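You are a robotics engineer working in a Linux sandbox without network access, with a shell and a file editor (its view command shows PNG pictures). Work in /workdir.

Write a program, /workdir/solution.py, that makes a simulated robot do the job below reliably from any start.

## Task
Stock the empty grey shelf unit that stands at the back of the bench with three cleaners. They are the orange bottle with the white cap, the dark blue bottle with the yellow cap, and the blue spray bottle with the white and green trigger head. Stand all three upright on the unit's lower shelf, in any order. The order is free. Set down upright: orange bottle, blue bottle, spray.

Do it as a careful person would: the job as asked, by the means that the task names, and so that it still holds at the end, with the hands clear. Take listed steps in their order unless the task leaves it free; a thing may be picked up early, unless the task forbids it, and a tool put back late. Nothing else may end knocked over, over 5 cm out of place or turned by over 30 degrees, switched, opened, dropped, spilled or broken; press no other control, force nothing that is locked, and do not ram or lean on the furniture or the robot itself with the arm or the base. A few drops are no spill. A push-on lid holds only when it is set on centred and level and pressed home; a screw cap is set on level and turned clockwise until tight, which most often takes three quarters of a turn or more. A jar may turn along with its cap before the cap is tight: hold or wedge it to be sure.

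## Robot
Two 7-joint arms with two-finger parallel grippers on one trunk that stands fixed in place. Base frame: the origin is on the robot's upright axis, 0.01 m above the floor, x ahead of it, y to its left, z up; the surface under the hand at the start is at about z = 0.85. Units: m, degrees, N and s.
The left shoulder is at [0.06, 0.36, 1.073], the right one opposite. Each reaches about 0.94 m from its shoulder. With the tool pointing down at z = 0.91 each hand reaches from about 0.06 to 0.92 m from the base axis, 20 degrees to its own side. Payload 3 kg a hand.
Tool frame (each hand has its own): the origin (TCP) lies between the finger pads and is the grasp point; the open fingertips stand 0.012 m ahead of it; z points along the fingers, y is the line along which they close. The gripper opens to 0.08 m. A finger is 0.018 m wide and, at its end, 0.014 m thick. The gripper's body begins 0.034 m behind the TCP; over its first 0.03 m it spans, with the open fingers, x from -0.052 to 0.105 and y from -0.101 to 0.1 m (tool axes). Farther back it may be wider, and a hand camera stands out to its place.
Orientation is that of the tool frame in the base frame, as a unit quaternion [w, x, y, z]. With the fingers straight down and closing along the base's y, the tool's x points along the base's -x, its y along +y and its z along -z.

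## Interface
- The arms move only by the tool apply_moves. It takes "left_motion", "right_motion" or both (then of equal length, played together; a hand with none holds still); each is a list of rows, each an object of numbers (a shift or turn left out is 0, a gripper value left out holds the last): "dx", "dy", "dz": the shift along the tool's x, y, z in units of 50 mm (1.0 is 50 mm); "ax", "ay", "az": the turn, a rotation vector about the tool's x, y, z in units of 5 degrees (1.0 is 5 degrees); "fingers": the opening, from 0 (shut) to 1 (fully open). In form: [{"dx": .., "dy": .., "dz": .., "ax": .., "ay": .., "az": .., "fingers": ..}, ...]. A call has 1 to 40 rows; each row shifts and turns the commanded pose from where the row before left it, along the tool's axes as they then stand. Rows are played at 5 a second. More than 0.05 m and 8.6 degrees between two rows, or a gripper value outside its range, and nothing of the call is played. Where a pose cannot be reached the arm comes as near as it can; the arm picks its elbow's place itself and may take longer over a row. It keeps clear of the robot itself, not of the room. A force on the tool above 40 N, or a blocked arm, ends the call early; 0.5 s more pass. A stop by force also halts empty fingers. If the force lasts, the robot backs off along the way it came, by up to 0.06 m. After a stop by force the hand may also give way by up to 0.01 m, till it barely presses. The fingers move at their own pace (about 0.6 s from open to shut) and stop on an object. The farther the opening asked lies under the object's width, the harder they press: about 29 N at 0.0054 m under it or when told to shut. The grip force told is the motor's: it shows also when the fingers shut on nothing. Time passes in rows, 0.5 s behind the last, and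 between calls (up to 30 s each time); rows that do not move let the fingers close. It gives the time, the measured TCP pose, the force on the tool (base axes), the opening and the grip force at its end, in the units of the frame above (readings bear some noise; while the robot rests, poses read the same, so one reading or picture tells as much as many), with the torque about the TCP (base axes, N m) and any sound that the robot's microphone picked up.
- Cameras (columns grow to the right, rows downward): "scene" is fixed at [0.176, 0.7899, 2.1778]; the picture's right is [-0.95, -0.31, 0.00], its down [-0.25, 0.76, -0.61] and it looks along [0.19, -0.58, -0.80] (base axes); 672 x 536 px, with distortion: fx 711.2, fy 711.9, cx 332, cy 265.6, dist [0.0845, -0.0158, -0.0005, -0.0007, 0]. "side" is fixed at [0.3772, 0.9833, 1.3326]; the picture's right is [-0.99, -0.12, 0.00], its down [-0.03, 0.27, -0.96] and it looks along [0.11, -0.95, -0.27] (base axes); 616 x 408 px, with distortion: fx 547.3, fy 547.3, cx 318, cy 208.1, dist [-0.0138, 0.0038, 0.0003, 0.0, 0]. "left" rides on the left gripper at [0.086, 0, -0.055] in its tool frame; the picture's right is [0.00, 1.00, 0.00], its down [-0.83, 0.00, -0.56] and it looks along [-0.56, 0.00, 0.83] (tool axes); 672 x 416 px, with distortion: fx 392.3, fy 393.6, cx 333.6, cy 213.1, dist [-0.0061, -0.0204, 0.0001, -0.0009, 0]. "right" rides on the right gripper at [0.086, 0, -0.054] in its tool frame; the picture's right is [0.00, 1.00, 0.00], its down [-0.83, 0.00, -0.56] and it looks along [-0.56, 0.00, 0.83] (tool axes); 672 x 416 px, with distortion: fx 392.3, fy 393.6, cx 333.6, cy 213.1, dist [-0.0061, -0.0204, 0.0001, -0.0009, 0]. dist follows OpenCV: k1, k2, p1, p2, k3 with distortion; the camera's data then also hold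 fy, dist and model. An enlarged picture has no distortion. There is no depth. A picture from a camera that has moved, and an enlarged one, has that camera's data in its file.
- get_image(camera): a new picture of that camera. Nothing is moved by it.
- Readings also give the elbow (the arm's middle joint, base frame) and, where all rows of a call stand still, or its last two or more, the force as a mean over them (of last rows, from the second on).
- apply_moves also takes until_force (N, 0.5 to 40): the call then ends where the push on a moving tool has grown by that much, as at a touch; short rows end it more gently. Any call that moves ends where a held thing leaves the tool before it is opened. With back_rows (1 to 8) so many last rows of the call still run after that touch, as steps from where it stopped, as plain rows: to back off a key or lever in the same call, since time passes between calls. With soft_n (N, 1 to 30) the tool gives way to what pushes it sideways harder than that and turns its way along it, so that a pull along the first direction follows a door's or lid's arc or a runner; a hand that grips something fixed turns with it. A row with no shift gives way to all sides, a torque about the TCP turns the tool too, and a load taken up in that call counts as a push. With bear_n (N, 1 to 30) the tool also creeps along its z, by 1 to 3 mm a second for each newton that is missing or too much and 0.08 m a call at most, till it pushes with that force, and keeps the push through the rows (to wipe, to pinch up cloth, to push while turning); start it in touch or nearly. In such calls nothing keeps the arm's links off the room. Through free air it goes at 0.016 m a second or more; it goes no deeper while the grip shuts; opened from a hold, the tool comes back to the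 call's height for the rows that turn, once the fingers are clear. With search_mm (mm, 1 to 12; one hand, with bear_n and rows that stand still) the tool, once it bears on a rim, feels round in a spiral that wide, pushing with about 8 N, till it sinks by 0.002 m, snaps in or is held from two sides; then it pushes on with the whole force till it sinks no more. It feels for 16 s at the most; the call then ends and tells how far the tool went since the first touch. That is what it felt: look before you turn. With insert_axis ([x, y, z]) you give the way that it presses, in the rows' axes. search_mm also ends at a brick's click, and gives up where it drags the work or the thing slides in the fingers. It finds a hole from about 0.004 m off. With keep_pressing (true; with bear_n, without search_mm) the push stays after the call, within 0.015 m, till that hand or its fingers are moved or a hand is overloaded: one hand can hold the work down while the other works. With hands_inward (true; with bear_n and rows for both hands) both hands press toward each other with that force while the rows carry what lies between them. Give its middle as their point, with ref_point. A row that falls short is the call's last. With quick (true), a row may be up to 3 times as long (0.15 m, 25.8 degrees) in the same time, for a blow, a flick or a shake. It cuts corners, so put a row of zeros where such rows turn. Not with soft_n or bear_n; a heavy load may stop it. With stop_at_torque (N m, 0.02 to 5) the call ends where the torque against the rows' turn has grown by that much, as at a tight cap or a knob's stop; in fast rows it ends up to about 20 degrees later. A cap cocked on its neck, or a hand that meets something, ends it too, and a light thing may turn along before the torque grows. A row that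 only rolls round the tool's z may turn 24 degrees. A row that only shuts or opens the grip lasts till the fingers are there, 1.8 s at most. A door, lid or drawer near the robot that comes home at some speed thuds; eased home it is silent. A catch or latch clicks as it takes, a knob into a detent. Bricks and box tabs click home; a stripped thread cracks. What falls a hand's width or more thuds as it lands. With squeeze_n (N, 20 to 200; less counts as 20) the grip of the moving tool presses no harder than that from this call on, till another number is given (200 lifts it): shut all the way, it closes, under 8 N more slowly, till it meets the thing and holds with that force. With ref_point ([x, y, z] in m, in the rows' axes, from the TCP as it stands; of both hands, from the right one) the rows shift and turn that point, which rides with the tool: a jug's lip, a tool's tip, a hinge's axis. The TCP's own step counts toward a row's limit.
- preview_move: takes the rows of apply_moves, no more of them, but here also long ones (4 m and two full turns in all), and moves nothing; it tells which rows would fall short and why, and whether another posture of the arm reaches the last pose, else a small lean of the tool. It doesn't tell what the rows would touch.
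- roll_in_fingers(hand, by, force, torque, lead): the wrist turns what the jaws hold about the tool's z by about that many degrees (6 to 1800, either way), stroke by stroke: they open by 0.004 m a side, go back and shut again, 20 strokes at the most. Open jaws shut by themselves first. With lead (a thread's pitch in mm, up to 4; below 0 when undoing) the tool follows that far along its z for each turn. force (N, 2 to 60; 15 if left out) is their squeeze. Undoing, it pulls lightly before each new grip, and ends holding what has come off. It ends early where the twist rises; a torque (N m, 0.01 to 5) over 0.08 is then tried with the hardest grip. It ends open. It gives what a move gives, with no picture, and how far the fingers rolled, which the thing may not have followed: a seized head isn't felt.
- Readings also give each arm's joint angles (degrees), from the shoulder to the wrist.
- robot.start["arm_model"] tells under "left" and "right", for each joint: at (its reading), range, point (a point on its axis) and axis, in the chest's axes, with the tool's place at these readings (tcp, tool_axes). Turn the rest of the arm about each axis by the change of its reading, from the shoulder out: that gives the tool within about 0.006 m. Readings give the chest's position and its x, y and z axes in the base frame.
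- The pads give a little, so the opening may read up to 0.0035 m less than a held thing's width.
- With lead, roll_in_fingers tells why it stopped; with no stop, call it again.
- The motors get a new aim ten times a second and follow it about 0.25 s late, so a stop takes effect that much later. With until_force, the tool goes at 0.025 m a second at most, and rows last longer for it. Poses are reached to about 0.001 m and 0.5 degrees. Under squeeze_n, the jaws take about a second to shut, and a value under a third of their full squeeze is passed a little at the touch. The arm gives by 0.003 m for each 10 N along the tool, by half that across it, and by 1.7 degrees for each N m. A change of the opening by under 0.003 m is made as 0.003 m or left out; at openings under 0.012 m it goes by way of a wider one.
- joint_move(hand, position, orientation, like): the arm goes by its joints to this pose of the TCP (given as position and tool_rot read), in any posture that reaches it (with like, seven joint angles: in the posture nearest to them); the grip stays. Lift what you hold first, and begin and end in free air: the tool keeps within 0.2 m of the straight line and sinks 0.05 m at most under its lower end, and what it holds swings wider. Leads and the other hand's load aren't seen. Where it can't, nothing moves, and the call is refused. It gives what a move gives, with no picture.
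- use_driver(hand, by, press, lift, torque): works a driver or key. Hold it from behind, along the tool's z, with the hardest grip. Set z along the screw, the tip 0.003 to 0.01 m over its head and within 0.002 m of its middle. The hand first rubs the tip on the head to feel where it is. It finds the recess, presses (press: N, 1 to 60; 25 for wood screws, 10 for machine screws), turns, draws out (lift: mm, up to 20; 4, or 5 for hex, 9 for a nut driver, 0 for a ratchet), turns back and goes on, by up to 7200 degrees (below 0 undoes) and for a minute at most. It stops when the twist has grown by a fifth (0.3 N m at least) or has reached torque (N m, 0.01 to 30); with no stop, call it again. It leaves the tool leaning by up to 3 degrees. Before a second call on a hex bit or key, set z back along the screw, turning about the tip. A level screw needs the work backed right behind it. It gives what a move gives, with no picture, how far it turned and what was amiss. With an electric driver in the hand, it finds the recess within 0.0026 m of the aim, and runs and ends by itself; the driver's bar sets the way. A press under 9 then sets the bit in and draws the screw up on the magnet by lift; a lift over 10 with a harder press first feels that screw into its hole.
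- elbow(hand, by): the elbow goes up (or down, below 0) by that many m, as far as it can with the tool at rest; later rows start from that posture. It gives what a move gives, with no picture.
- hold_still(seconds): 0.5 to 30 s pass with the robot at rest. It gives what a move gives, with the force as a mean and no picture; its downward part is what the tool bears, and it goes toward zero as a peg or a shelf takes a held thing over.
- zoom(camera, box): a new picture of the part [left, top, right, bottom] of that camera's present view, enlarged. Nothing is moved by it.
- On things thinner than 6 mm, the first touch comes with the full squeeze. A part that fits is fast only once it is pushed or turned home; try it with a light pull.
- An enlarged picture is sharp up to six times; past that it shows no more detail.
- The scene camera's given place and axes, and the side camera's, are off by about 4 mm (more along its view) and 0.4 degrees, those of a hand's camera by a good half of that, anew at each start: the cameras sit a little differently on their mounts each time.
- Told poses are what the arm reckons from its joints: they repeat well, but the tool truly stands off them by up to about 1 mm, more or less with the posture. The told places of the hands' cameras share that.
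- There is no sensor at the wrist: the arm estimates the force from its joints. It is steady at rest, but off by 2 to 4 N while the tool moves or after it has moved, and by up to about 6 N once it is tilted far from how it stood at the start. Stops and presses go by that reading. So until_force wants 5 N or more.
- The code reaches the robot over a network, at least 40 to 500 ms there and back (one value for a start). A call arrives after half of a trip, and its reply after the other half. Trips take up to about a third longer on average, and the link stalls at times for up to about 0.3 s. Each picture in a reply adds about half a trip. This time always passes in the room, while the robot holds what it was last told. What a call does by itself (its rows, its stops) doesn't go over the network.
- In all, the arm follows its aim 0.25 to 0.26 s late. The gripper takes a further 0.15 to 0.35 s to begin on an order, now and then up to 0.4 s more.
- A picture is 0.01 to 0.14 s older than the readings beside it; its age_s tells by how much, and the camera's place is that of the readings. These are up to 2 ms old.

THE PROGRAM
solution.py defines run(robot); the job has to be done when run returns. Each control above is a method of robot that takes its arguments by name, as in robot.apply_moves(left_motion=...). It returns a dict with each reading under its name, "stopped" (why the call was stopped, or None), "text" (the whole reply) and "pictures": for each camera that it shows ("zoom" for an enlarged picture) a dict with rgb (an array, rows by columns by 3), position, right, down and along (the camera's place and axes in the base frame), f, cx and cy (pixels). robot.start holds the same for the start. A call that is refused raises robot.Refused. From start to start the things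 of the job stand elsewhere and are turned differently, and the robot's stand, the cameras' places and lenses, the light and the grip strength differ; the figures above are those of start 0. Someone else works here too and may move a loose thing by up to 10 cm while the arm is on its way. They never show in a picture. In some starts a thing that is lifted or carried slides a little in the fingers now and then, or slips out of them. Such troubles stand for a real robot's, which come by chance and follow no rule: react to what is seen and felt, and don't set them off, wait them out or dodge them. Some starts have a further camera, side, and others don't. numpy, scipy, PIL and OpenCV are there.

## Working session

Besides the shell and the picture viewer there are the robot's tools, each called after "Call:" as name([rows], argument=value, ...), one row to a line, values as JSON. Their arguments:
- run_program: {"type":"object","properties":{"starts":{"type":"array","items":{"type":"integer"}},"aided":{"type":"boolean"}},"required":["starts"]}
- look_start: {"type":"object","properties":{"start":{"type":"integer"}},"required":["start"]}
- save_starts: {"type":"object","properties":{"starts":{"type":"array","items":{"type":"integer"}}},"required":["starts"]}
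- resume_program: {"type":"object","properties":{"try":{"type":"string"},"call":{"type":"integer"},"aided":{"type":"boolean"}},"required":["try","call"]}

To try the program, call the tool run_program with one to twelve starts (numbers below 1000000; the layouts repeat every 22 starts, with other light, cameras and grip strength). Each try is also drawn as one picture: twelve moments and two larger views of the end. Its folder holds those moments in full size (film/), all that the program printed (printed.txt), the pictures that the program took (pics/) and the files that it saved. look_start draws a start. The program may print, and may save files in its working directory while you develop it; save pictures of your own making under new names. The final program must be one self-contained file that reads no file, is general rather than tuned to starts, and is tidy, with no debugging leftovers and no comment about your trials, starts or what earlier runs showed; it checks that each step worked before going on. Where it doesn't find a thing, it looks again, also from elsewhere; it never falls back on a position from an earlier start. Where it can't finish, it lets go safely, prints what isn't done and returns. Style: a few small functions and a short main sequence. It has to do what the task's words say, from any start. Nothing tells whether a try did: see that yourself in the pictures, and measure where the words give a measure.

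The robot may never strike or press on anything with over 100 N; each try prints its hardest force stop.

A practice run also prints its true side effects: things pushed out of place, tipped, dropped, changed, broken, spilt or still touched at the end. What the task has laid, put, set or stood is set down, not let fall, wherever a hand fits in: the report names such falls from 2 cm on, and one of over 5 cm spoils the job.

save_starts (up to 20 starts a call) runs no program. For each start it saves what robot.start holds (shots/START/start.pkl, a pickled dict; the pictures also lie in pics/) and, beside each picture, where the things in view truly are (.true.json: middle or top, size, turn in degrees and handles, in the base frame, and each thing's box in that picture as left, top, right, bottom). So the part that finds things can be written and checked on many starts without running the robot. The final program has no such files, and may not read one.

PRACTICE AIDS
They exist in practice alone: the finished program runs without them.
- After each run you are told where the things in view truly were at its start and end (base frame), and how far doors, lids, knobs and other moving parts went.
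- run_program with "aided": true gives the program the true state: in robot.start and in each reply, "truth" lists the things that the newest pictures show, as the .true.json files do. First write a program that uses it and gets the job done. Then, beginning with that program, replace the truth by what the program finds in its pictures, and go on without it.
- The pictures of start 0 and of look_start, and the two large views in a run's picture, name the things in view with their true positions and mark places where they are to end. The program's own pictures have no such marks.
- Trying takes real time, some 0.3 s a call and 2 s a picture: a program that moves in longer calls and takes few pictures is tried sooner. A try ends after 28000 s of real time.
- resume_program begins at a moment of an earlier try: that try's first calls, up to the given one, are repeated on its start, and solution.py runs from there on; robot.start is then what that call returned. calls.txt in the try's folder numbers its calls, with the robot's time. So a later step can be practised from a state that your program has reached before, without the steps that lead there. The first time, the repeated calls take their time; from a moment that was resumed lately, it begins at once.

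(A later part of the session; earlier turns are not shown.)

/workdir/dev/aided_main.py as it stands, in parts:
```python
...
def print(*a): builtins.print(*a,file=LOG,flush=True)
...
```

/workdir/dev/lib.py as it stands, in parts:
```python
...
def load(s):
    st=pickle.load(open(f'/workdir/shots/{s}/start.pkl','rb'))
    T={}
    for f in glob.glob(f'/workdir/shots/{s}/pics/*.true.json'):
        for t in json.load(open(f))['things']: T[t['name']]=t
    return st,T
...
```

```bash
cd /workdir; for s in 6 0 2 5; do echo == $s; cat runs/008_start$s/log.txt | cut -c1-130; done
```

```text
== 6
orange bottle left None [  0.42   0.1    1.06 -84.    65.  ] [  0.71   0.     1.06 -52.    65.  ]
   at       t=12.1 rel=[ -0.   0. -97.] yaw=-180 tilt=0 gap=0.0801 grip=0.1 F=[-2.6, -2.3, -1.1]
   shut     t=13.8 rel=[  0.   0. -97.] yaw=-180 tilt=0 gap=0.036 grip=29.2 F=[-2.4, -2.2, -0.9]
   carry    t=14.8 rel=[  0.   0. -96.] yaw=-180 tilt=0 gap=0.036 grip=29.4 F=[-0.5, 0.6, -7.8]
   carry    t=16.2 rel=[  1.   0. -96.] yaw=-180 tilt=1 gap=0.036 grip=29.1 F=[-2.4, 2.5, -8.9]
   carry    t=18.0 rel=[  0.   1. -96.] yaw=-180 tilt=1 gap=0.036 grip=29.1 F=[0.1, 1.2, -9.5]
   carry    t=19.6 rel=[  0.  -0. -96.] yaw=-180 tilt=0 gap=0.036 grip=29.4 F=[-1.3, -0.2, -5.6]
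   carry    t=21.0 rel=[  1.   1. -96.] yaw=-180 tilt=1 gap=0.036 grip=29.2 F=[-0.2, 1.4, -4.5]
   down     t=23.6 rel=[ -0.   0. -96.] yaw=-180 tilt=0 gap=0.036 grip=29.6 F=[-0.8, -1.0, -4.1]
   open     t=24.8 rel=[  0.  -0. -97.] yaw=-180 tilt=0 gap=0.0798 grip=0.1 F=[-1.3, -0.9, -0.2]
   short by 0.0041
   end [0.705, -0.001, 0.965] 0
orange bottle left 0.0 [ 6.90e-01  1.00e-02  1.01e+00 -5.20e+01  2.20e+01] [ 8.80e-01  2.00e-02  1.08e+00 -3.10e+01  2.20e+01]
   homed [ 1. -0. -0.  0. -0.  0.  1.]
   short by 0.0058
   at       t=36.8 rel=[ 19.   1. -47.] yaw=-180 tilt=0 gap=0.0798 grip=0.1 F=[-0.9, -2.9, -3.9]
   shut     t=39.1 rel=[ 18.   0. -47.] yaw=-180 tilt=0 gap=0.0432 grip=26.9 F=[0.6, -2.0, -3.8]
   carry    t=40.2 rel=[ 17.   1. -47.] yaw=-180 tilt=1 gap=0.0432 grip=27.2 F=[1.0, -3.5, -8.7]
   carry    t=41.4 rel=[ 18.   0. -47.] yaw=-180 tilt=1 gap=0.0432 grip=26.9 F=[0.7, -1.7, -8.6]
   carry    t=43.0 rel=[ 18.  -0. -47.] yaw=-180 tilt=0 gap=0.0432 grip=27.0 F=[5.1, -2.0, -8.5]
   carry    t=44.4 rel=[ 18.   0. -46.] yaw=-180 tilt=1 gap=0.0432 grip=27.6 F=[3.9, -2.0, -7.4]
   carry    t=45.8 rel=[ 18.   0. -47.] yaw=-180 tilt=1 gap=0.0432 grip=27.5 F=[3.9, -2.2, -5.5]
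   down     t=48.2 rel=[ 18.   0. -46.] yaw=-180 tilt=0 gap=0.0432 grip=27.1 F=[2.0, -1.8, -6.3]
   open     t=49.4 rel=[ 17.   1. -47.] yaw=-180 tilt=0 gap=0.0801 grip=0.0 F=[2.0, -1.6, -2.2]
   end [0.894, 0.012, 1.035] 0
spray right None [  0.53  -0.27   1.1  -22.    65.  ] [ 0.71  0.    1.1  38.   65.  ]
   at       t=60.7 rel=[   9.    0. -114.] yaw=-180 tilt=0 gap=0.0801 grip=0.0 F=[0.7, 0.8, 1.9]
   shut     t=62.3 rel=[   9.   -0. -114.] yaw=-180 tilt=0 gap=0.024 grip=29.0 F=[1.3, 0.5, 1.2]
   stopped: stopped in row 2 (right hand): the held thing left the tool; the commanded pose is now the measured one | []
   carry    t=63.4 rel=[   8.   -1. -144.] yaw=-180 tilt=0 gap=0.0 grip=22.7 F=[1.4, 0.5, -0.8]
   open     t=65.0 rel=[   9.   -2. -144.] yaw=-180 tilt=0 gap=0.0798 grip=0.1 F=[1.5, 0.3, -0.6]
   end [0.539, -0.274, 0.981] 0
spray right None [  0.53  -0.27   1.1  -22.    65.  ] [ 0.71  0.    1.1  38.   65.  ]
   at       t=75.5 rel=[   8.   -0. -114.] yaw=-180 tilt=0 gap=0.0798 grip=0.0 F=[0.1, -0.2, -0.3]
   shut     t=77.1 rel=[   8.    0. -113.] yaw=-180 tilt=0 gap=0.024 grip=28.9 F=[-0.4, 0.7, -0.5]
   carry    t=78.1 rel=[   8.    1. -113.] yaw=-180 tilt=0 gap=0.024 grip=29.3 F=[0.9, 0.0, -4.8]
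   carry    t=79.7 rel=[   8.    0. -113.] yaw=-180 tilt=0 gap=0.024 grip=28.8 F=[-0.4, -1.4, -3.2]
   carry    t=81.3 rel=[   7.    0. -113.] yaw=-180 tilt=0 gap=0.024 grip=29.0 F=[0.3, 0.2, -4.6]
   carry    t=82.9 rel=[   7.    1. -114.] yaw=-180 tilt=0 gap=0.024 grip=29.4 F=[-0.6, 0.6, -3.4]
   carry    t=84.6 rel=[   8.    1. -113.] yaw=-180 tilt=0 gap=0.024 grip=28.4 F=[-2.2, -0.1, -3.8]
   down     t=87.1 rel=[   8.    1. -114.] yaw=-180 tilt=0 gap=0.024 grip=29.3 F=[-1.7, 1.9, -2.4]
   open     t=88.5 rel=[   8.    1. -114.] yaw=-180 tilt=0 gap=0.0798 grip=0.1 F=[-1.1, 1.6, 0.2]
   end [0.711, 0.006, 0.981] 0
spray right -0.125 [ 6.9e-01 -1.0e-02  9.6e-01  3.8e+01  3.5e+01] [ 0.88 -0.12  1.03 27.   35.  ]
   homed [ 1. -0. -1.  1. -0. -0.  1.]
   at       t=100.7 rel=[31. -0. 24.] yaw=-180 tilt=0 gap=0.0798 grip=0.1 F=[-1.9, 0.2, 0.1]
   shut     t=102.8 rel=[32. -0. 24.] yaw=-180 tilt=0 gap=0.0441 grip=28.5 F=[-3.1, -0.2, 0.1]
   carry    t=104.0 rel=[32.  1. 24.] yaw=-180 tilt=1 gap=0.0441 grip=28.3 F=[-1.2, 0.6, -5.0]
   carry    t=105.5 rel=[31.  1. 25.] yaw=-180 tilt=1 gap=0.0441 grip=28.4 F=[-0.2, 1.0, -4.1]
   carry    t=106.9 rel=[31.  1. 24.] yaw=-180 tilt=1 gap=0.0441 grip=28.8 F=[-2.6, 1.8, -4.8]
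   carry    t=108.3 rel=[31.  0. 24.] yaw=179 tilt=0 gap=0.0441 grip=28.8 F=[-0.9, 0.2, -4.9]
   carry    t=109.7 rel=[32.  1. 25.] yaw=-180 tilt=0 gap=0.0441 grip=28.3 F=[-1.4, 1.6, -4.6]
   carry    t=111.1 rel=[32.  1. 24.] yaw=-180 tilt=1 gap=0.0441 grip=28.6 F=[-0.2, 1.7, -5.3]
   down     t=113.5 rel=[31.  1. 24.] yaw=-180 tilt=1 gap=0.0441 grip=28.6 F=[-2.1, 0.6, -4.7]
   open     t=114.7 rel=[31. -1. 24.] yaw=179 tilt=0 gap=0.0801 grip=0.0 F=[-1.9, 0.1, -1.0]
   end [0.91, -0.112, 1.051] 0
blue bottle left None [ 3.50e-01  3.00e-02  9.60e-01 -1.23e+02  2.20e+01] [  0.69   0.14   0.96 -52.    22.  ]
   homed [ 0. -0. -0.  0. -0. -0.  1.]
   at       t=129.2 rel=[ 13.  -0. -18.] yaw=-180 tilt=0 gap=0.0801 grip=0.1 F=[-3.7, -2.8, -3.3]
   shut     t=131.3 rel=[ 13.  -0. -18.] yaw=-180 tilt=0 gap=0.0435 grip=26.7 F=[-3.4, -3.4, -2.5]
   carry    t=132.3 rel=[ 13.  -0. -17.] yaw=-180 tilt=1 gap=0.0435 grip=27.5 F=[-2.5, -1.3, -8.4]
   carry    t=133.9 rel=[ 12.  -0. -17.] yaw=-180 tilt=0 gap=0.0435 grip=26.6 F=[-3.4, -1.1, -7.0]
   carry    t=135.5 rel=[ 14.  -0. -20.] yaw=180 tilt=1 gap=0.0429 grip=25.9 F=[-3.1, -1.6, -7.3]
   carry    t=137.1 rel=[ 17.   0. -24.] yaw=180 tilt=4 gap=0.0423 grip=23.9 F=[-0.8, -3.2, -6.5]
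   carry    t=138.7 rel=[ 17.   1. -25.] yaw=-180 tilt=4 gap=0.0423 grip=24.0 F=[0.1, -3.1, -6.2]
   down     t=140.8 rel=[ 17.   0. -24.] yaw=-180 tilt=4 gap=0.0423 grip=23.8 F=[-0.3, -1.1, -8.2]
   open     t=142.0 rel=[ 12.   0. -25.] yaw=-180 tilt=0 gap=0.0801 grip=0.1 F=[-0.4, -1.2, -4.0]
   end [0.7, 0.125, 0.946] 0
blue bottle left 0.125 [  0.69   0.14   0.96 -52.    35.  ] [  0.87   0.14   1.03 -21.    35.  ]
   at       t=153.2 rel=[ 19.   0. -18.] yaw=-180 tilt=0 gap=0.0801 grip=0.0 F=[-1.0, -1.9, -2.2]
   shut     t=155.4 rel=[ 19.  -1. -18.] yaw=-180 tilt=0 gap=0.0426 grip=27.0 F=[-0.5, -1.6, -2.7]
   carry    t=156.4 rel=[ 19.  -0. -17.] yaw=-180 tilt=1 gap=0.0426 grip=26.7 F=[0.4, -3.4, -9.0]
   carry    t=157.4 rel=[ 19.  -0. -17.] yaw=-180 tilt=0 gap=0.0426 grip=27.6 F=[-1.3, -2.4, -6.2]
   carry    t=158.8 rel=[ 19.   0. -17.] yaw=180 tilt=0 gap=0.0426 grip=26.8 F=[1.2, -1.3, -7.2]
   carry    t=160.2 rel=[ 19.   0. -18.] yaw=-180 tilt=0 gap=0.0426 grip=27.1 F=[5.5, -0.8, -6.7]
   carry    t=161.6 rel=[ 19.  -0. -17.] yaw=-180 tilt=0 gap=0.0426 grip=26.8 F=[3.2, 0.9, -5.5]
   carry    t=163.0 rel=[ 19.   1. -18.] yaw=-180 tilt=0 gap=0.0426 grip=26.5 F=[5.1, -2.3, -7.3]
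   down     t=165.2 rel=[ 19.  -0. -18.] yaw=-180 tilt=0 gap=0.0426 grip=27.1 F=[3.9, -1.4, -4.8]
   open     t=166.7 rel=[ 19.   1. -18.] yaw=-180 tilt=0 gap=0.0795 grip=0.0 F=[4.8, -1.9, -1.8]
   end [0.888, 0.136, 1.016] 0
left over []
== 0
spray right 0.0 [ 0.41 -0.04  0.96  1.   22.  ] [8.60e-01 2.00e-02 1.03e+00 3.00e+00 2.20e+01]
   at       t=17.0 rel=[ 9.  0. 21.] yaw=0 tilt=0 gap=0.0801 grip=0.2 F=[-1.2, -2.3, -0.2]
   shut     t=19.6 rel=[ 9.  0. 21.] yaw=0 tilt=0 gap=0.045 grip=28.8 F=[-0.4, -2.2, -0.3]
   carry    t=20.8 rel=[ 8.  0. 21.] yaw=-1 tilt=0 gap=0.045 grip=29.0 F=[-1.9, -1.3, -4.4]
   carry    t=22.4 rel=[ 8. -0. 22.] yaw=0 tilt=1 gap=0.045 grip=28.6 F=[-1.4, -2.5, -3.4]
   carry    t=24.0 rel=[ 9.  0. 21.] yaw=0 tilt=1 gap=0.045 grip=28.8 F=[-0.8, -2.7, -3.0]
   carry    t=25.6 rel=[ 8.  0. 21.] yaw=-1 tilt=0 gap=0.045 grip=28.7 F=[-2.5, -2.9, -4.6]
   carry    t=27.2 rel=[ 9.  0. 22.] yaw=-1 tilt=0 gap=0.045 grip=28.7 F=[-0.8, -2.0, -3.1]
   carry    t=28.8 rel=[ 9.  0. 21.] yaw=0 tilt=0 gap=0.045 grip=29.3 F=[0.2, -2.1, -4.2]
   carry    t=30.4 rel=[ 8. -0. 22.] yaw=0 tilt=1 gap=0.045 grip=29.8 F=[-1.2, -2.4, -2.7]
   carry    t=32.0 rel=[ 9. -0. 22.] yaw=0 tilt=0 gap=0.0453 grip=29.4 F=[1.1, -1.4, -3.5]
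   down     t=34.7 rel=[12.  0. 19.] yaw=0 tilt=3 gap=0.0444 grip=27.1 F=[-0.6, -1.4, -2.0]
   open     t=36.1 rel=[ 7. -2. 18.] yaw=0 tilt=1 gap=0.0801 grip=0.0 F=[-0.5, -1.5, 1.1]
   end [0.865, 0.024, 1.049] 0
orange bottle left 0.125 [ 0.35  0.15  1.02 33.   35.  ] [ 0.86  0.15  1.09 -5.   35.  ]
   at       t=49.3 rel=[ 20.  -0. -54.] yaw=0 tilt=0 gap=0.0801 grip=0.1 F=[1.3, -5.5, 3.0]
   shut     t=52.0 rel=[ 20.  -0. -54.] yaw=0 tilt=0 gap=0.0426 grip=26.8 F=[2.4, -5.4, 2.8]
   carry    t=53.2 rel=[ 20.   0. -54.] yaw=0 tilt=0 gap=0.0426 grip=26.8 F=[2.7, -5.3, -3.5]
   carry    t=55.2 rel=[ 20.   0. -55.] yaw=0 tilt=0 gap=0.0426 grip=26.7 F=[0.9, -4.5, -4.1]
   carry    t=57.9 rel=[ 20.   0. -59.] yaw=0 tilt=4 gap=0.0417 grip=24.8 F=[1.6, -3.2, -3.6]
   carry    t=60.2 rel=[ 20.  -0. -63.] yaw=0 tilt=6 gap=0.0408 grip=28.1 F=[0.9, -4.1, -2.6]
   carry    t=62.0 rel=[ 20.   0. -63.] yaw=0 tilt=6 gap=0.0408 grip=27.8 F=[1.4, -4.0, -3.3]
   carry    t=63.8 rel=[ 20.   0. -63.] yaw=0 tilt=6 gap=0.0408 grip=27.7 F=[2.1, -2.9, -2.9]
   carry    t=65.6 rel=[ 21.   1. -65.] yaw=0 tilt=7 gap=0.0405 grip=26.1 F=[2.9, -5.0, -4.6]
   carry    t=67.3 rel=[ 21.  -0. -65.] yaw=0 tilt=7 gap=0.0405 grip=26.5 F=[3.5, -2.5, -3.1]
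   carry    t=69.1 rel=[ 20.  -0. -66.] yaw=0 tilt=7 gap=0.0405 grip=26.9 F=[2.2, -3.8, -5.2]
   down     t=71.3 rel=[ 21.  -1. -65.] yaw=1 tilt=7 gap=0.0405 grip=26.7 F=[3.2, -3.6, -1.7]
   open     t=72.7 rel=[  0.   2. -69.] yaw=1 tilt=0 gap=0.0801 grip=0.0 F=[3.2, -3.3, 1.3]
   end [0.858, 0.152, 1.033] 0
blue bottle left None [   0.27   -0.3     1.03 -118.     40.  ] [  0.68  -0.1    1.03 -86.    40.  ]
   homed [ 0. -0. -0.  0.  0.  0.  0.]
   at       t=89.0 rel=[ -0.  -1. -91.] yaw=120 tilt=0 gap=0.0801 grip=0.0 F=[-0.1, 2.2, 0.9]
   shut     t=91.0 rel=[ -0.  -1. -90.] yaw=120 tilt=0 gap=0.0294 grip=29.3 F=[-0.5, 2.3, 0.2]
   carry    t=92.2 rel=[ -1.  -0. -90.] yaw=120 tilt=1 gap=0.0294 grip=29.0 F=[-0.9, 0.6, -2.6]
   carry    t=94.0 rel=[ -0.  -0. -90.] yaw=120 tilt=0 gap=0.0294 grip=29.0 F=[-0.3, 1.9, -4.2]
   carry    t=95.8 rel=[ -0.  -0. -90.] yaw=119 tilt=0 gap=0.0294 grip=29.4 F=[0.1, 0.1, -4.4]
   carry    t=98.4 rel=[ -1.  -0. -90.] yaw=120 tilt=0 gap=0.0294 grip=29.0 F=[-0.4, 1.2, -5.2]
   carry    t=100.2 rel=[ -1.   0. -90.] yaw=119 tilt=0 gap=0.0294 grip=29.1 F=[0.7, 0.0, -3.3]
   carry    t=102.0 rel=[  1.  -0. -90.] yaw=119 tilt=0 gap=0.0294 grip=28.9 F=[1.8, 0.9, -3.4]
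   down     t=105.0 rel=[ -1.  -0. -91.] yaw=120 tilt=1 gap=0.0294 grip=29.1 F=[0.8, 0.2, -2.2]
   open     t=106.8 rel=[ -2.   1. -90.] yaw=120 tilt=0 gap=0.0801 grip=0.1 F=[1.3, 0.4, 0.9]
   end [0.684, -0.095, 0.944] 0
blue bottle right -0.125 [ 0.67 -0.11  0.96 34.   35.  ] [ 0.86 -0.11  1.03 23.   35.  ]
   homed [ 1. -0. -0.  0. -0.  0.  0.]
   at       t=120.8 rel=[ 20.   0. -17.] yaw=0 tilt=0 gap=0.0801 grip=0.1 F=[-1.5, -0.6, 3.1]
   shut     t=123.1 rel=[ 20.   0. -17.] yaw=0 tilt=0 gap=0.0426 grip=26.9 F=[-2.1, -0.9, 4.2]
   carry    t=124.3 rel=[ 20.  -0. -17.] yaw=0 tilt=0 gap=0.0426 grip=26.7 F=[-0.4, -0.5, -1.9]
   carry    t=125.7 rel=[ 20.   0. -17.] yaw=0 tilt=0 gap=0.0426 grip=26.9 F=[-0.5, -1.0, -3.2]
   carry    t=127.3 rel=[ 22.   0. -20.] yaw=0 tilt=3 gap=0.042 grip=24.8 F=[-0.4, -1.3, -2.7]
   carry    t=128.9 rel=[ 22.   0. -21.] yaw=0 tilt=3 gap=0.042 grip=24.5 F=[-0.2, -1.9, -2.7]
   carry    t=131.2 rel=[ 22.  -0. -21.] yaw=0 tilt=3 gap=0.042 grip=25.0 F=[-1.4, -1.3, -3.6]
   down     t=133.9 rel=[ 21.   0. -20.] yaw=1 tilt=2 gap=0.042 grip=24.7 F=[-0.1, -1.3, -1.2]
   open     t=135.3 rel=[ 17.   1. -22.] yaw=0 tilt=0 gap=0.0801 grip=0.0 F=[0.2, -1.1, 1.9]
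   short by 0.0043
   end [0.872, -0.101, 1.014] 0
left over []
== 2
orange bottle right 0.0 [  0.42   0.11   1.02 102.    22.  ] [ 8.8e-01 -3.0e-02  1.1e+00  3.1e+01  2.2e+01]
   at       t=19.0 rel=[ 19.  -1. -47.] yaw=-180 tilt=0 gap=0.08 grip=0.1 F=[3.5, 0.7, 2.6]
   shut     t=22.6 rel=[ 19.   0. -47.] yaw=-180 tilt=0 gap=0.0423 grip=36.4 F=[3.3, 0.0, 2.8]
   carry    t=23.9 rel=[ 20.  -1. -47.] yaw=-180 tilt=1 gap=0.0423 grip=35.6 F=[4.5, 2.6, -5.0]
   carry    t=25.7 rel=[ 20.  -1. -48.] yaw=179 tilt=0 gap=0.0423 grip=36.3 F=[3.6, 2.7, -5.4]
   carry    t=27.6 rel=[ 19.  -1. -47.] yaw=179 tilt=0 gap=0.0423 grip=35.4 F=[3.6, 3.0, -3.8]
   carry    t=29.6 rel=[ 19.   0. -47.] yaw=179 tilt=0 gap=0.0423 grip=36.1 F=[4.8, 1.3, -4.0]
   carry    t=31.5 rel=[ 19.  -1. -48.] yaw=-180 tilt=1 gap=0.0423 grip=35.8 F=[3.4, 1.6, -5.5]
   carry    t=33.3 rel=[ 19.   0. -48.] yaw=180 tilt=0 gap=0.0423 grip=36.0 F=[3.8, 1.9, -4.2]
   carry    t=35.3 rel=[ 20.  -0. -47.] yaw=179 tilt=0 gap=0.0423 grip=35.8 F=[3.8, 0.0, -4.1]
   carry    t=37.1 rel=[ 19.  -1. -47.] yaw=179 tilt=0 gap=0.0423 grip=36.1 F=[3.6, 0.6, -5.0]
   carry    t=38.8 rel=[ 19.  -1. -48.] yaw=-180 tilt=0 gap=0.0423 grip=36.2 F=[4.8, -0.2, -7.5]
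   carry    t=40.6 rel=[ 20.  -0. -47.] yaw=-180 tilt=0 gap=0.0423 grip=36.2 F=[5.7, -1.0, -4.4]
   down     t=43.5 rel=[ 19.  -0. -47.] yaw=-180 tilt=0 gap=0.0423 grip=36.0 F=[4.7, 0.9, -1.8]
   open     t=45.0 rel=[ 19.  -0. -47.] yaw=-180 tilt=0 gap=0.08 grip=0.0 F=[3.8, 0.6, 0.8]
   end [0.894, -0.024, 1.048] 0
spray left None [  0.66   0.12   1.11 -25.    65.  ] [ 7.00e-01 -1.00e-02  1.11e+00 -3.80e+01  6.50e+01]
   at       t=58.4 rel=[  10.   -0. -115.] yaw=-180 tilt=0 gap=0.08 grip=0.1 F=[1.0, 0.2, 1.9]
   shut     t=60.8 rel=[  10.   -0. -114.] yaw=-180 tilt=0 gap=0.0239 grip=37.1 F=[1.3, 0.2, 1.7]
   carry    t=62.0 rel=[   8.    0. -115.] yaw=-180 tilt=1 gap=0.0239 grip=37.6 F=[1.0, -0.5, -4.0]
   carry    t=63.7 rel=[  10.   -0. -115.] yaw=-180 tilt=0 gap=0.0239 grip=38.0 F=[-1.6, 1.1, -4.0]
   carry    t=65.3 rel=[   9.   -1. -114.] yaw=-180 tilt=0 gap=0.0239 grip=36.8 F=[-0.1, 0.2, -4.4]
   down     t=68.4 rel=[   9.    1. -115.] yaw=-180 tilt=1 gap=0.0239 grip=36.7 F=[0.5, -0.5, -1.7]
   open     t=70.0 rel=[   7.    1. -115.] yaw=-180 tilt=0 gap=0.08 grip=0.0 F=[-0.1, -0.5, 0.8]
   end [0.711, -0.017, 0.994] 0
spray left 0.125 [  0.69  -0.     0.97 -38.    22.  ] [  0.89   0.11   1.04 -27.    22.  ]
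   homed [ 2. -0. -1.  0. -0. -0.  1.]
   at       t=84.4 rel=[25.  0. 21.] yaw=-180 tilt=0 gap=0.08 grip=0.1 F=[-0.4, 1.6, 1.4]
   shut     t=86.9 rel=[25. -0. 21.] yaw=-180 tilt=0 gap=0.0449 grip=36.7 F=[0.5, 1.4, 1.8]
   carry    t=88.1 rel=[25. -1. 21.] yaw=-180 tilt=1 gap=0.0449 grip=36.8 F=[0.7, 0.6, -5.2]
   carry    t=89.8 rel=[25. -1. 21.] yaw=-180 tilt=0 gap=0.0449 grip=37.4 F=[-1.1, -0.2, -3.1]
   carry    t=91.4 rel=[24. -1. 22.] yaw=-180 tilt=0 gap=0.0449 grip=37.2 F=[0.3, 0.3, -3.5]
   carry    t=93.1 rel=[24. -1. 21.] yaw=-180 tilt=1 gap=0.0449 grip=37.0 F=[-0.3, 1.2, -3.4]
   carry    t=95.5 rel=[24. -1. 22.] yaw=-180 tilt=0 gap=0.0449 grip=37.3 F=[0.2, -0.1, -3.6]
   carry    t=97.4 rel=[24. -2. 21.] yaw=-180 tilt=1 gap=0.0449 grip=36.6 F=[-0.1, 0.0, -2.6]
   down     t=100.3 rel=[25. -1. 22.] yaw=-180 tilt=0 gap=0.0449 grip=36.8 F=[2.0, 0.9, -0.9]
   open     t=101.9 rel=[25.  0. 21.] yaw=-180 tilt=0 gap=0.0798 grip=0.1 F=[1.5, 0.7, 1.9]
   end [0.908, 0.098, 1.064] 0
blue bottle right None [ 0.3  -0.28  1.05 95.   90.  ] [ 7.00e-01 -7.00e-02  1.05e+00  3.20e+01  9.00e+01]
   homed [ 0. -0. -0.  0.  0. -0. -0.]
   at       t=118.2 rel=[  0.   0. -94.] yaw=0 tilt=0 gap=0.08 grip=0.0 F=[1.0, -0.8, 0.0]
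   shut     t=120.3 rel=[  0.   0. -94.] yaw=0 tilt=0 gap=0.0288 grip=37.3 F=[1.6, -0.7, -0.1]
   carry    t=121.6 rel=[  0.  -0. -94.] yaw=0 tilt=0 gap=0.0288 grip=37.2 F=[0.3, 0.5, -5.4]
   carry    t=123.4 rel=[  1.  -1. -94.] yaw=1 tilt=1 gap=0.0288 grip=36.4 F=[0.8, -0.8, -3.7]
   carry    t=125.2 rel=[  0.   0. -94.] yaw=0 tilt=0 gap=0.0288 grip=37.4 F=[-0.3, -0.4, -5.4]
   carry    t=127.1 rel=[  1.   0. -94.] yaw=-0 tilt=0 gap=0.0288 grip=37.2 F=[1.8, -2.5, -4.4]
   carry    t=129.0 rel=[ -0.  -0. -94.] yaw=0 tilt=0 gap=0.0288 grip=37.0 F=[2.5, -0.8, -5.0]
   carry    t=130.8 rel=[  1.  -0. -94.] yaw=0 tilt=0 gap=0.0288 grip=37.7 F=[0.5, -1.4, -5.3]
   down     t=133.9 rel=[  1.  -1. -94.] yaw=0 tilt=0 gap=0.0288 grip=37.1 F=[2.2, -1.4, -1.5]
   open     t=135.6 rel=[  2.   1. -95.] yaw=0 tilt=0 gap=0.0798 grip=0.0 F=[2.0, -1.4, 0.8]
   end [0.703, -0.067, 0.959] 0
blue bottle right -0.125 [ 0.69 -0.08  0.98 32.   35.  ] [ 0.87 -0.16  1.05 21.   35.  ]
   homed [ 0. -0. -0.  0.  0. -0.  0.]
   at       t=149.2 rel=[ 21.   0. -18.] yaw=0 tilt=0 gap=0.0798 grip=0.1 F=[4.9, 1.5, -1.1]
   shut     t=151.9 rel=[ 21.  -1. -18.] yaw=0 tilt=0 gap=0.0419 grip=35.1 F=[5.0, 1.3, -1.1]
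   carry    t=153.2 rel=[ 21.   0. -18.] yaw=1 tilt=0 gap=0.0419 grip=35.0 F=[4.8, 0.8, -6.0]
   carry    t=154.8 rel=[ 21.  -1. -18.] yaw=0 tilt=0 gap=0.0419 grip=35.1 F=[4.5, 0.8, -5.2]
   carry    t=156.4 rel=[ 21.  -1. -18.] yaw=0 tilt=0 gap=0.0419 grip=35.4 F=[4.4, -1.1, -5.4]
   carry    t=158.1 rel=[ 21.  -0. -18.] yaw=0 tilt=0 gap=0.0419 grip=35.0 F=[4.4, -1.5, -4.5]
   carry    t=159.7 rel=[ 21.   0. -18.] yaw=0 tilt=0 gap=0.0419 grip=35.2 F=[5.5, -0.7, -4.7]
   down     t=162.7 rel=[ 20.  -1. -18.] yaw=0 tilt=1 gap=0.0419 grip=34.7 F=[5.2, -0.9, -2.5]
   open     t=164.1 rel=[ 20.  -1. -18.] yaw=0 tilt=0 gap=0.0798 grip=0.0 F=[4.8, -0.8, 0.0]
   end [0.888, -0.149, 1.029] 0
left over []
== 5
spray left None [ 7.60e-01  2.00e-02  1.11e+00 -4.00e+01  6.50e+01] [ 0.73  0.11  1.11 49.   65.  ]
   at       t=15.7 rel=[   9.    0. -113.] yaw=-180 tilt=0 gap=0.08 grip=0.1 F=[-1.2, -0.7, 0.1]
   shut     t=17.2 rel=[   9.   -0. -114.] yaw=-180 tilt=0 gap=0.0241 grip=28.1 F=[-1.2, -0.2, -0.1]
   carry    t=18.9 rel=[   8.   -0. -114.] yaw=-180 tilt=0 gap=0.0241 grip=28.3 F=[-0.1, -0.5, -4.2]
   carry    t=20.5 rel=[   8.   -1. -114.] yaw=180 tilt=0 gap=0.0241 grip=28.2 F=[-0.7, -0.5, -3.8]
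   carry    t=22.1 rel=[   8.   -1. -114.] yaw=180 tilt=0 gap=0.0241 grip=28.2 F=[-0.1, -1.0, -3.6]
   carry    t=23.6 rel=[   7.   -1. -114.] yaw=-180 tilt=0 gap=0.0241 grip=27.7 F=[-0.6, -0.5, -4.1]
   carry    t=25.2 rel=[   8.   -1. -114.] yaw=-180 tilt=0 gap=0.0241 grip=27.4 F=[-0.2, -0.2, -4.5]
   down     t=27.7 rel=[   7.   -1. -114.] yaw=-180 tilt=0 gap=0.0241 grip=27.7 F=[0.5, -0.7, -4.1]
   open     t=29.3 rel=[   7.   -1. -114.] yaw=-180 tilt=0 gap=0.0797 grip=0.1 F=[0.5, -0.4, -1.3]
   end [0.734, 0.116, 0.997] 0
spray right 0.0 [ 0.72  0.1   0.98 49.   22.  ] [9.00e-01 1.00e-02 1.05e+00 3.80e+01 2.20e+01]
   at       t=40.9 rel=[24.  0. 22.] yaw=-180 tilt=0 gap=0.08 grip=0.0 F=[0.5, -0.9, 0.5]
   shut     t=42.6 rel=[24.  0. 22.] yaw=-180 tilt=0 gap=0.0452 grip=27.7 F=[0.5, -1.0, -0.2]
   carry    t=43.8 rel=[24.  1. 22.] yaw=-180 tilt=0 gap=0.0452 grip=27.7 F=[-1.2, -0.9, -4.1]
   carry    t=45.4 rel=[24.  1. 22.] yaw=-180 tilt=0 gap=0.0452 grip=28.0 F=[-0.8, 0.3, -5.6]
   carry    t=46.7 rel=[24. -0. 22.] yaw=-180 tilt=1 gap=0.0452 grip=27.6 F=[-0.7, -1.8, -4.9]
   carry    t=48.1 rel=[24.  0. 22.] yaw=-180 tilt=1 gap=0.0452 grip=27.9 F=[0.6, -2.0, -3.8]
   carry    t=49.5 rel=[24. -0. 23.] yaw=-180 tilt=0 gap=0.0452 grip=27.6 F=[0.2, -0.3, -5.8]
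   down     t=51.8 rel=[25.  0. 22.] yaw=-179 tilt=0 gap=0.0452 grip=27.6 F=[1.5, -0.9, -2.8]
   open     t=53.0 rel=[24. -1. 22.] yaw=-179 tilt=0 gap=0.08 grip=0.0 F=[1.6, -1.7, 1.6]
   end [0.917, 0.025, 1.067] 0
blue bottle left 0.125 [  0.56  -0.22   0.98 -20.    35.  ] [  0.9    0.15   1.05 -10.    35.  ]
   homed [-0. -0. -0.  0.  0.  0.  0.]
   at       t=68.1 rel=[ 20.  -1. -18.] yaw=-180 tilt=0 gap=0.0797 grip=0.1 F=[-0.4, -1.4, 0.3]
   shut     t=69.9 rel=[ 19.  -1. -18.] yaw=-180 tilt=0 gap=0.0428 grip=28.0 F=[-0.2, -1.5, 0.2]
   carry    t=71.6 rel=[ 18.  -0. -17.] yaw=-180 tilt=0 gap=0.0428 grip=27.2 F=[-0.6, -2.0, -5.1]
   carry    t=73.2 rel=[ 19.  -1. -17.] yaw=-180 tilt=0 gap=0.0428 grip=27.3 F=[-1.3, -1.2, -4.8]
   carry    t=75.5 rel=[ 19.  -1. -17.] yaw=-180 tilt=0 gap=0.0428 grip=27.3 F=[-1.7, 0.1, -4.6]
   carry    t=77.1 rel=[ 19.  -1. -17.] yaw=-180 tilt=1 gap=0.0428 grip=27.7 F=[-1.2, -1.0, -4.7]
   carry    t=78.7 rel=[ 19.  -1. -17.] yaw=-180 tilt=0 gap=0.0428 grip=27.8 F=[-1.1, -1.5, -4.2]
   carry    t=80.2 rel=[ 19.  -0. -18.] yaw=-180 tilt=0 gap=0.0428 grip=27.9 F=[-1.8, -1.0, -4.4]
   carry    t=81.8 rel=[ 19.  -1. -17.] yaw=-180 tilt=0 gap=0.0428 grip=27.7 F=[-0.1, -0.8, -3.8]
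   carry    t=83.1 rel=[ 19.  -0. -18.] yaw=-180 tilt=0 gap=0.0428 grip=27.9 F=[-1.3, -1.7, -4.6]
   carry    t=84.5 rel=[ 19.  -1. -17.] yaw=-180 tilt=0 gap=0.0428 grip=27.8 F=[-1.6, -0.3, -4.7]
   down     t=86.8 rel=[ 19.  -0. -17.] yaw=-180 tilt=0 gap=0.0428 grip=28.2 F=[-0.9, -0.4, -3.5]
   open     t=88.4 rel=[ 18.  -1. -18.] yaw=-180 tilt=0 gap=0.0798 grip=0.0 F=[-1.0, -0.6, -0.3]
   end [0.921, 0.146, 1.032] 0
orange bottle right None [  0.41   0.23   1.08 107.    65.  ] [ 6.50e-01 -1.00e-02  1.08e+00  2.90e+01  6.50e+01]
   homed [ 1. -0. -0.  0.  0. -0.  0.]
   at       t=102.4 rel=[  0.   0. -96.] yaw=-180 tilt=0 gap=0.08 grip=0.0 F=[0.3, -1.6, 1.8]
   shut     t=104.3 rel=[  0.   0. -96.] yaw=-180 tilt=0 gap=0.0359 grip=28.1 F=[0.5, -1.6, 1.7]
   carry    t=106.0 rel=[ -0.  -0. -96.] yaw=-180 tilt=0 gap=0.0359 grip=27.9 F=[-0.9, -0.5, -6.7]
   carry    t=107.6 rel=[ -0.   0. -96.] yaw=180 tilt=0 gap=0.0359 grip=27.7 F=[-0.5, 0.4, -5.4]
   carry    t=109.2 rel=[  1.  -0. -96.] yaw=-180 tilt=0 gap=0.0359 grip=28.0 F=[-0.8, -0.1, -6.3]
   carry    t=110.7 rel=[  1.   0. -96.] yaw=-179 tilt=0 gap=0.0359 grip=28.0 F=[-1.3, -0.6, -5.7]
   carry    t=112.5 rel=[  1.  -0. -96.] yaw=-180 tilt=0 gap=0.0359 grip=27.7 F=[-0.2, 0.8, -5.9]
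   down     t=114.9 rel=[ -0.  -0. -96.] yaw=-180 tilt=0 gap=0.0359 grip=27.9 F=[-0.2, 0.7, -4.7]
   open     t=116.3 rel=[  1.   0. -97.] yaw=-180 tilt=0 gap=0.08 grip=0.1 F=[-0.7, 0.0, -0.9]
   end [0.646, -0.005, 0.981] 0
orange bottle right -0.125 [ 6.30e-01 -1.00e-02  1.04e+00  2.90e+01  3.50e+01] [ 0.88 -0.11  1.11 18.   35.  ]
   homed [ 0.  0. -0.  0.  0.  0.  0.]
   at       t=127.3 rel=[ 19.  -0. -55.] yaw=-180 tilt=0 gap=0.08 grip=0.0 F=[-0.3, -1.2, -0.1]
   shut     t=130.0 rel=[ 19.  -1. -55.] yaw=-180 tilt=0 gap=0.0426 grip=26.7 F=[1.5, -3.0, -0.9]
   carry    t=131.0 rel=[ 19.   1. -54.] yaw=-180 tilt=0 gap=0.0426 grip=26.7 F=[0.2, 0.4, -4.8]
   carry    t=132.5 rel=[ 19.  -0. -55.] yaw=-180 tilt=0 gap=0.0426 grip=27.0 F=[0.1, -0.3, -6.0]
   carry    t=134.0 rel=[ 19.  -1. -54.] yaw=-180 tilt=0 gap=0.0426 grip=27.4 F=[0.0, -0.7, -5.3]
   carry    t=136.2 rel=[ 19.   1. -54.] yaw=-180 tilt=1 gap=0.0426 grip=27.3 F=[0.0, 1.2, -6.8]
   carry    t=137.5 rel=[ 19.   1. -54.] yaw=-180 tilt=0 gap=0.0426 grip=26.7 F=[-0.9, 0.2, -5.3]
   carry    t=139.1 rel=[ 20.  -0. -53.] yaw=-180 tilt=0 gap=0.0426 grip=26.4 F=[0.0, 1.1, -7.0]
   down     t=141.3 rel=[ 19.  -0. -55.] yaw=-180 tilt=0 gap=0.0426 grip=27.1 F=[0.2, 0.1, -1.4]
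   open     t=142.5 rel=[ 19.   1. -55.] yaw=-180 tilt=0 gap=0.0797 grip=0.0 F=[0.6, -0.8, 0.4]
   end [0.896, -0.103, 1.051] 0
left over []
```

View /workdir/runs/008_start8/film.png

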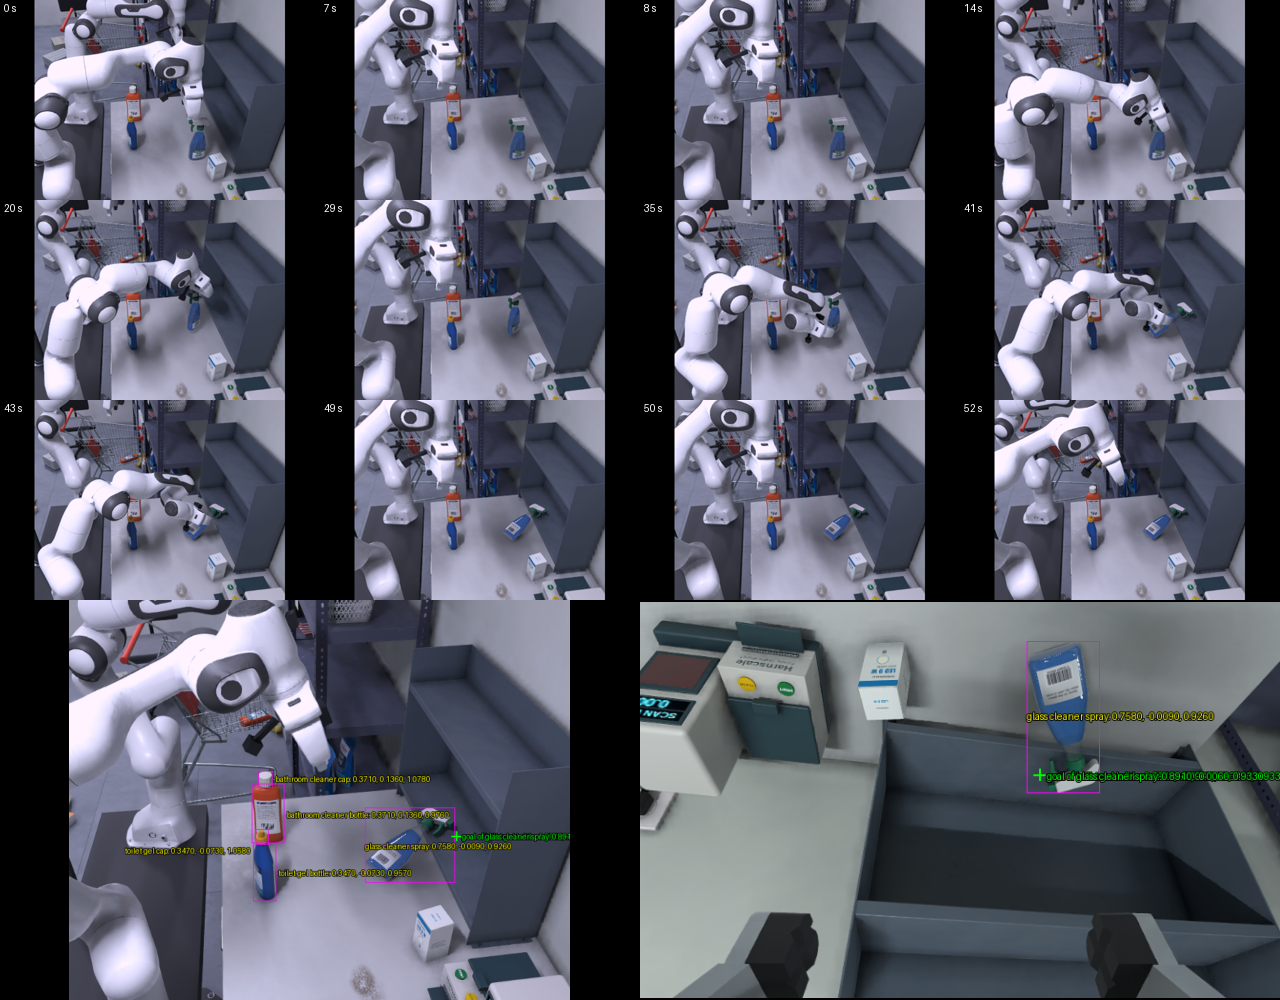

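```bash
cd /workdir; cat dev/lib.py dev/mos.py dev/truthw.py dev/tplan.py; ls runs; ls runs/008_start8 runs/008_start8/pics; python3 - <<'E'
import json
T=json.load(open('/workdir/shots/8/pics/000_scene.true.json')) if False else None
import glob
print(glob.glob('/workdir/shots/8/*/*'))
E
```

```text
import json,glob,pickle,numpy as np,cv2
def load(s):
    st=pickle.load(open(f'/workdir/shots/{s}/start.pkl','rb'))
    T={}
    for f in glob.glob(f'/workdir/shots/{s}/pics/*.true.json'):
        for t in json.load(open(f))['things']: T[t['name']]=t
    return st,T
def loadpic(path):
    p=json.load(open(path.replace('.png','.json')))
    p={k:(np.array(v) if isinstance(v,list) else v) for k,v in p.items()}
    p['rgb']=cv2.imread(path)[:,:,::-1].copy()
    return p
def project(p,P):
    P=np.atleast_2d(P)-p['position']
    z=P@p['along']; x=P@p['right']/z; y=P@p['down']/z
    if 'dist' in p:
        k1,k2,p1,p2,k3=p['dist']; r=x*x+y*y; g=1+k1*r+k2*r*r+k3*r**3
        x,y=x*g+2*p1*x*y+p2*(r+2*x*x),y*g+p1*(r+2*y*y)+2*p2*x*y
    return np.stack([p['cx']+p['f']*x,p['cy']+p.get('fy',p['f'])*y],-1)
def ray(p,uv):
    uv=np.atleast_2d(np.array(uv,float))
    K=np.array([[p['f'],0,p['cx']],[0,p.get('fy',p['f']),p['cy']],[0,0,1]])
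    n=cv2.undistortPoints(uv[:,None],K,np.array(p.get('dist',np.zeros(5)),float))[:,0]
    d=n[:,:1]*p['right']+n[:,1:]*p['down']+p['along']
    return d/np.linalg.norm(d,axis=1,keepdims=True)
def shelf_frame(T):
    s=T['lower display shelf']; a=np.radians(s['yaw']+90)
    R=np.array([[np.cos(a),-np.sin(a),0],[np.sin(a),np.cos(a),0],[0,0,1]])
    return np.array(s['top']),R
def rect(p,o,u,v,ur,vr,res=0.0005,grid=0.02):
    s,z=np.meshgrid(np.arange(ur[0],ur[1],res),np.arange(vr[1],vr[0],-res))
    P=np.array(o)+s[...,None]*np.array(u)+z[...,None]*np.array(v)
    uv=project(p,P.reshape(-1,3)).reshape(*s.shape,2).astype(np.float32)
    im=cv2.remap(p['rgb'],uv[...,0],uv[...,1],cv2.INTER_CUBIC)[:,:,::-1].copy()
    for g in np.arange(np.ceil(vr[0]/grid),vr[1]/grid)*grid:
        k=int(round((vr[1]-g)/res)); cv2.line(im,(0,k),(im.shape[1],k),(0,255,255) if abs(g)<1e-6 else (120,120,120),1); cv2.putText(im,f'{g*1000:.0f}',(2,k-2),0,0.4,(0,0,255))
    for g in np.arange(np.ceil(ur[0]/grid),ur[1]/grid)*grid:
        k=int(round((g-ur[0])/res)); cv2.line(im,(k,0),(k,im.shape[0]),(0,255,255) if abs(g)<1e-6 else (120,120,120),1); cv2.putText(im,f'{g*1000:.0f}',(k+2,12),0,0.4,(0,0,255))
    return im
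import sys,cv2,numpy as np
def mosaic(ims,cols,w=672,h=416):
    ims=[cv2.resize(i,(w,h),interpolation=cv2.INTER_AREA) for i in ims]
    while len(ims)%cols: ims.append(np.zeros_like(ims[0]))
    return np.vstack([np.hstack(ims[i:i+cols]) for i in range(0,len(ims),cols)])
if __name__=='__main__':
    cols=int(sys.argv[1]); w=int(sys.argv[2])
    ims=[cv2.imread(f) for f in sys.argv[3:]]
    cv2.imwrite('/workdir/dev/a.png',mosaic(ims,cols,w,int(w*ims[0].shape[0]/ims[0].shape[1])))
import numpy as np
from motion import spin,UP
NAMES={'orange bottle':'bathroom cleaner bottle','blue bottle':'toilet gel bottle','spray':'glass cleaner spray'}
def world(T):
    s=T['lower display shelf']; shelf=(np.array(s['top']),spin(s['yaw']+90))
    places={}
    for n,m in NAMES.items():
        t=T[m]; R=spin(t['yaw']); p=np.array([*t['centre'][:2],t['foot_top_z'][0]])
        if n=='spray': p=p+R[:,0]*0.0085
        places[n]=(p,R)
    b=T['boxed bulb']
    return shelf,places,[(np.array(b['centre']),spin(b['yaw']),np.array(b['size'])/2)]
import sys,time
from lib import load
from motion import *
from truthw import world
for s in map(int,sys.argv[1:]):
    st,T=load(s); shelf,places,clutter=world(T); P=Planner(st)
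    todo=list(places); filled=[]; out=[]; t0=time.time()
    while todo and len(out)<8:
        m=P.next_move(shelf,places,todo,open_slots(shelf,filled),clutter)
        if not m: out.append('FAIL '+str(todo)); break
        places[m['name']]=m['end']; c=m['carry']
        out.append(f"{m['name'][:3]}/{m['hand'][0]}/{'S%.2f'%m['slot'] if m['slot'] is not None else 'shift'} h{c[0][3]:.0f}>{c[-1][3]:.0f} d{c[0][4]:.0f} L{c[1][2]-c[0][2]:.2f}")
        if m['slot'] is not None: todo.remove(m['name']); filled.append(m['slot'])
    print(s,f'{time.time()-t0:.0f}s',' | '.join(out),flush=True)
003_start0
004_start10
004_start7
005_start13
005_start2
006_start15
007_start1
007_start3
008_start0
008_start12
008_start13
008_start14
008_start15
008_start2
008_start3
008_start5
008_start6
008_start7
008_start8
008_start9
runs/008_start8:
calls.txt
film
film.png
log.txt
pics
printed.txt
solution.py

runs/008_start8/pics:
000_left.json
000_left.png
000_right.json
000_right.png
000_scene.json
000_scene.png
000_side.json
000_side.png
002_left.json
002_left.png
003_right.json
003_right.png
005_left.json
005_left.png
006_right.json
006_right.png
009_left.json
009_left.png
010_right.json
010_right.png
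011_scene.json
011_scene.png
013_right.json
013_right.png
016_right.json
016_right.png
022_right.json
022_right.png
027_scene.json
027_scene.png
031_right.json
031_right.png
033_right.json
033_right.png
039_right.json
039_right.png
040_scene.json
040_scene.png
043_scene.json
043_scene.png
045_left.json
045_left.png
046_right.json
046_right.png
['/workdir/shots/8/pics/000_scene.png', '/workdir/shots/8/pics/000_left.json', '/workdir/shots/8/pics/000_left.png', '/workdir/shots/8/pics/000_side.true.json', '/workdir/shots/8/pics/000_scene.json', '/workdir/shots/8/pics/000_scene.true.json', '/workdir/shots/8/pics/000_right.true.json', '/workdir/shots/8/pics/000_right.png', '/workdir/shots/8/pics/000_left.true.json', '/workdir/shots/8/pics/000_side.json', '/workdir/shots/8/pics/000_right.json', '/workdir/shots/8/pics/000_side.png']
```

```bash
cd /workdir/runs; python3 ../dev/mos.py 2 672 008_start8/pics/00{2_left,3_right,5_left,6_right,9_left}.png 008_start8/pics/010_right.png; cp ../dev/a.png ../dev/b.png; python3 ../dev/mos.py 2 672 008_start13/pics/00{2_left,3_right,5_left,6_right,9_left}.png 008_start13/pics/010_right.png
```

```text
[ WARN:0@0.017] global loadsave.cpp:275 findDecoder imread_('008_start13/pics/005_left.png'): can't open/read file: check file path/integrity
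[ WARN:0@0.017] global loadsave.cpp:275 findDecoder imread_('008_start13/pics/006_right.png'): can't open/read file: check file path/integrity
Traceback (most recent call last):
  File "/workdir/runs/../dev/mos.py", line 9, in <module>
    cv2.imwrite('/workdir/dev/a.png',mosaic(ims,cols,w,int(w*ims[0].shape[0]/ims[0].shape[1])))
                                     ~~~~~~^^^^^^^^^^^^^^^^^^^^^^^^^^^^^^^^^^^^^^^^^^^^^^^^^^^
  File "/workdir/runs/../dev/mos.py", line 3, in mosaic
    ims=[cv2.resize(i,(w,h),interpolation=cv2.INTER_AREA) for i in ims]
         ~~~~~~~~~~^^^^^^^^^^^^^^^^^^^^^^^^^^^^^^^^^^^^^^
cv2.error: OpenCV(4.12.0) /io/opencv/modules/imgproc/src/resize.cpp:4208: error: (-215:Assertion failed) !ssize.empty() in function 'resize'
```

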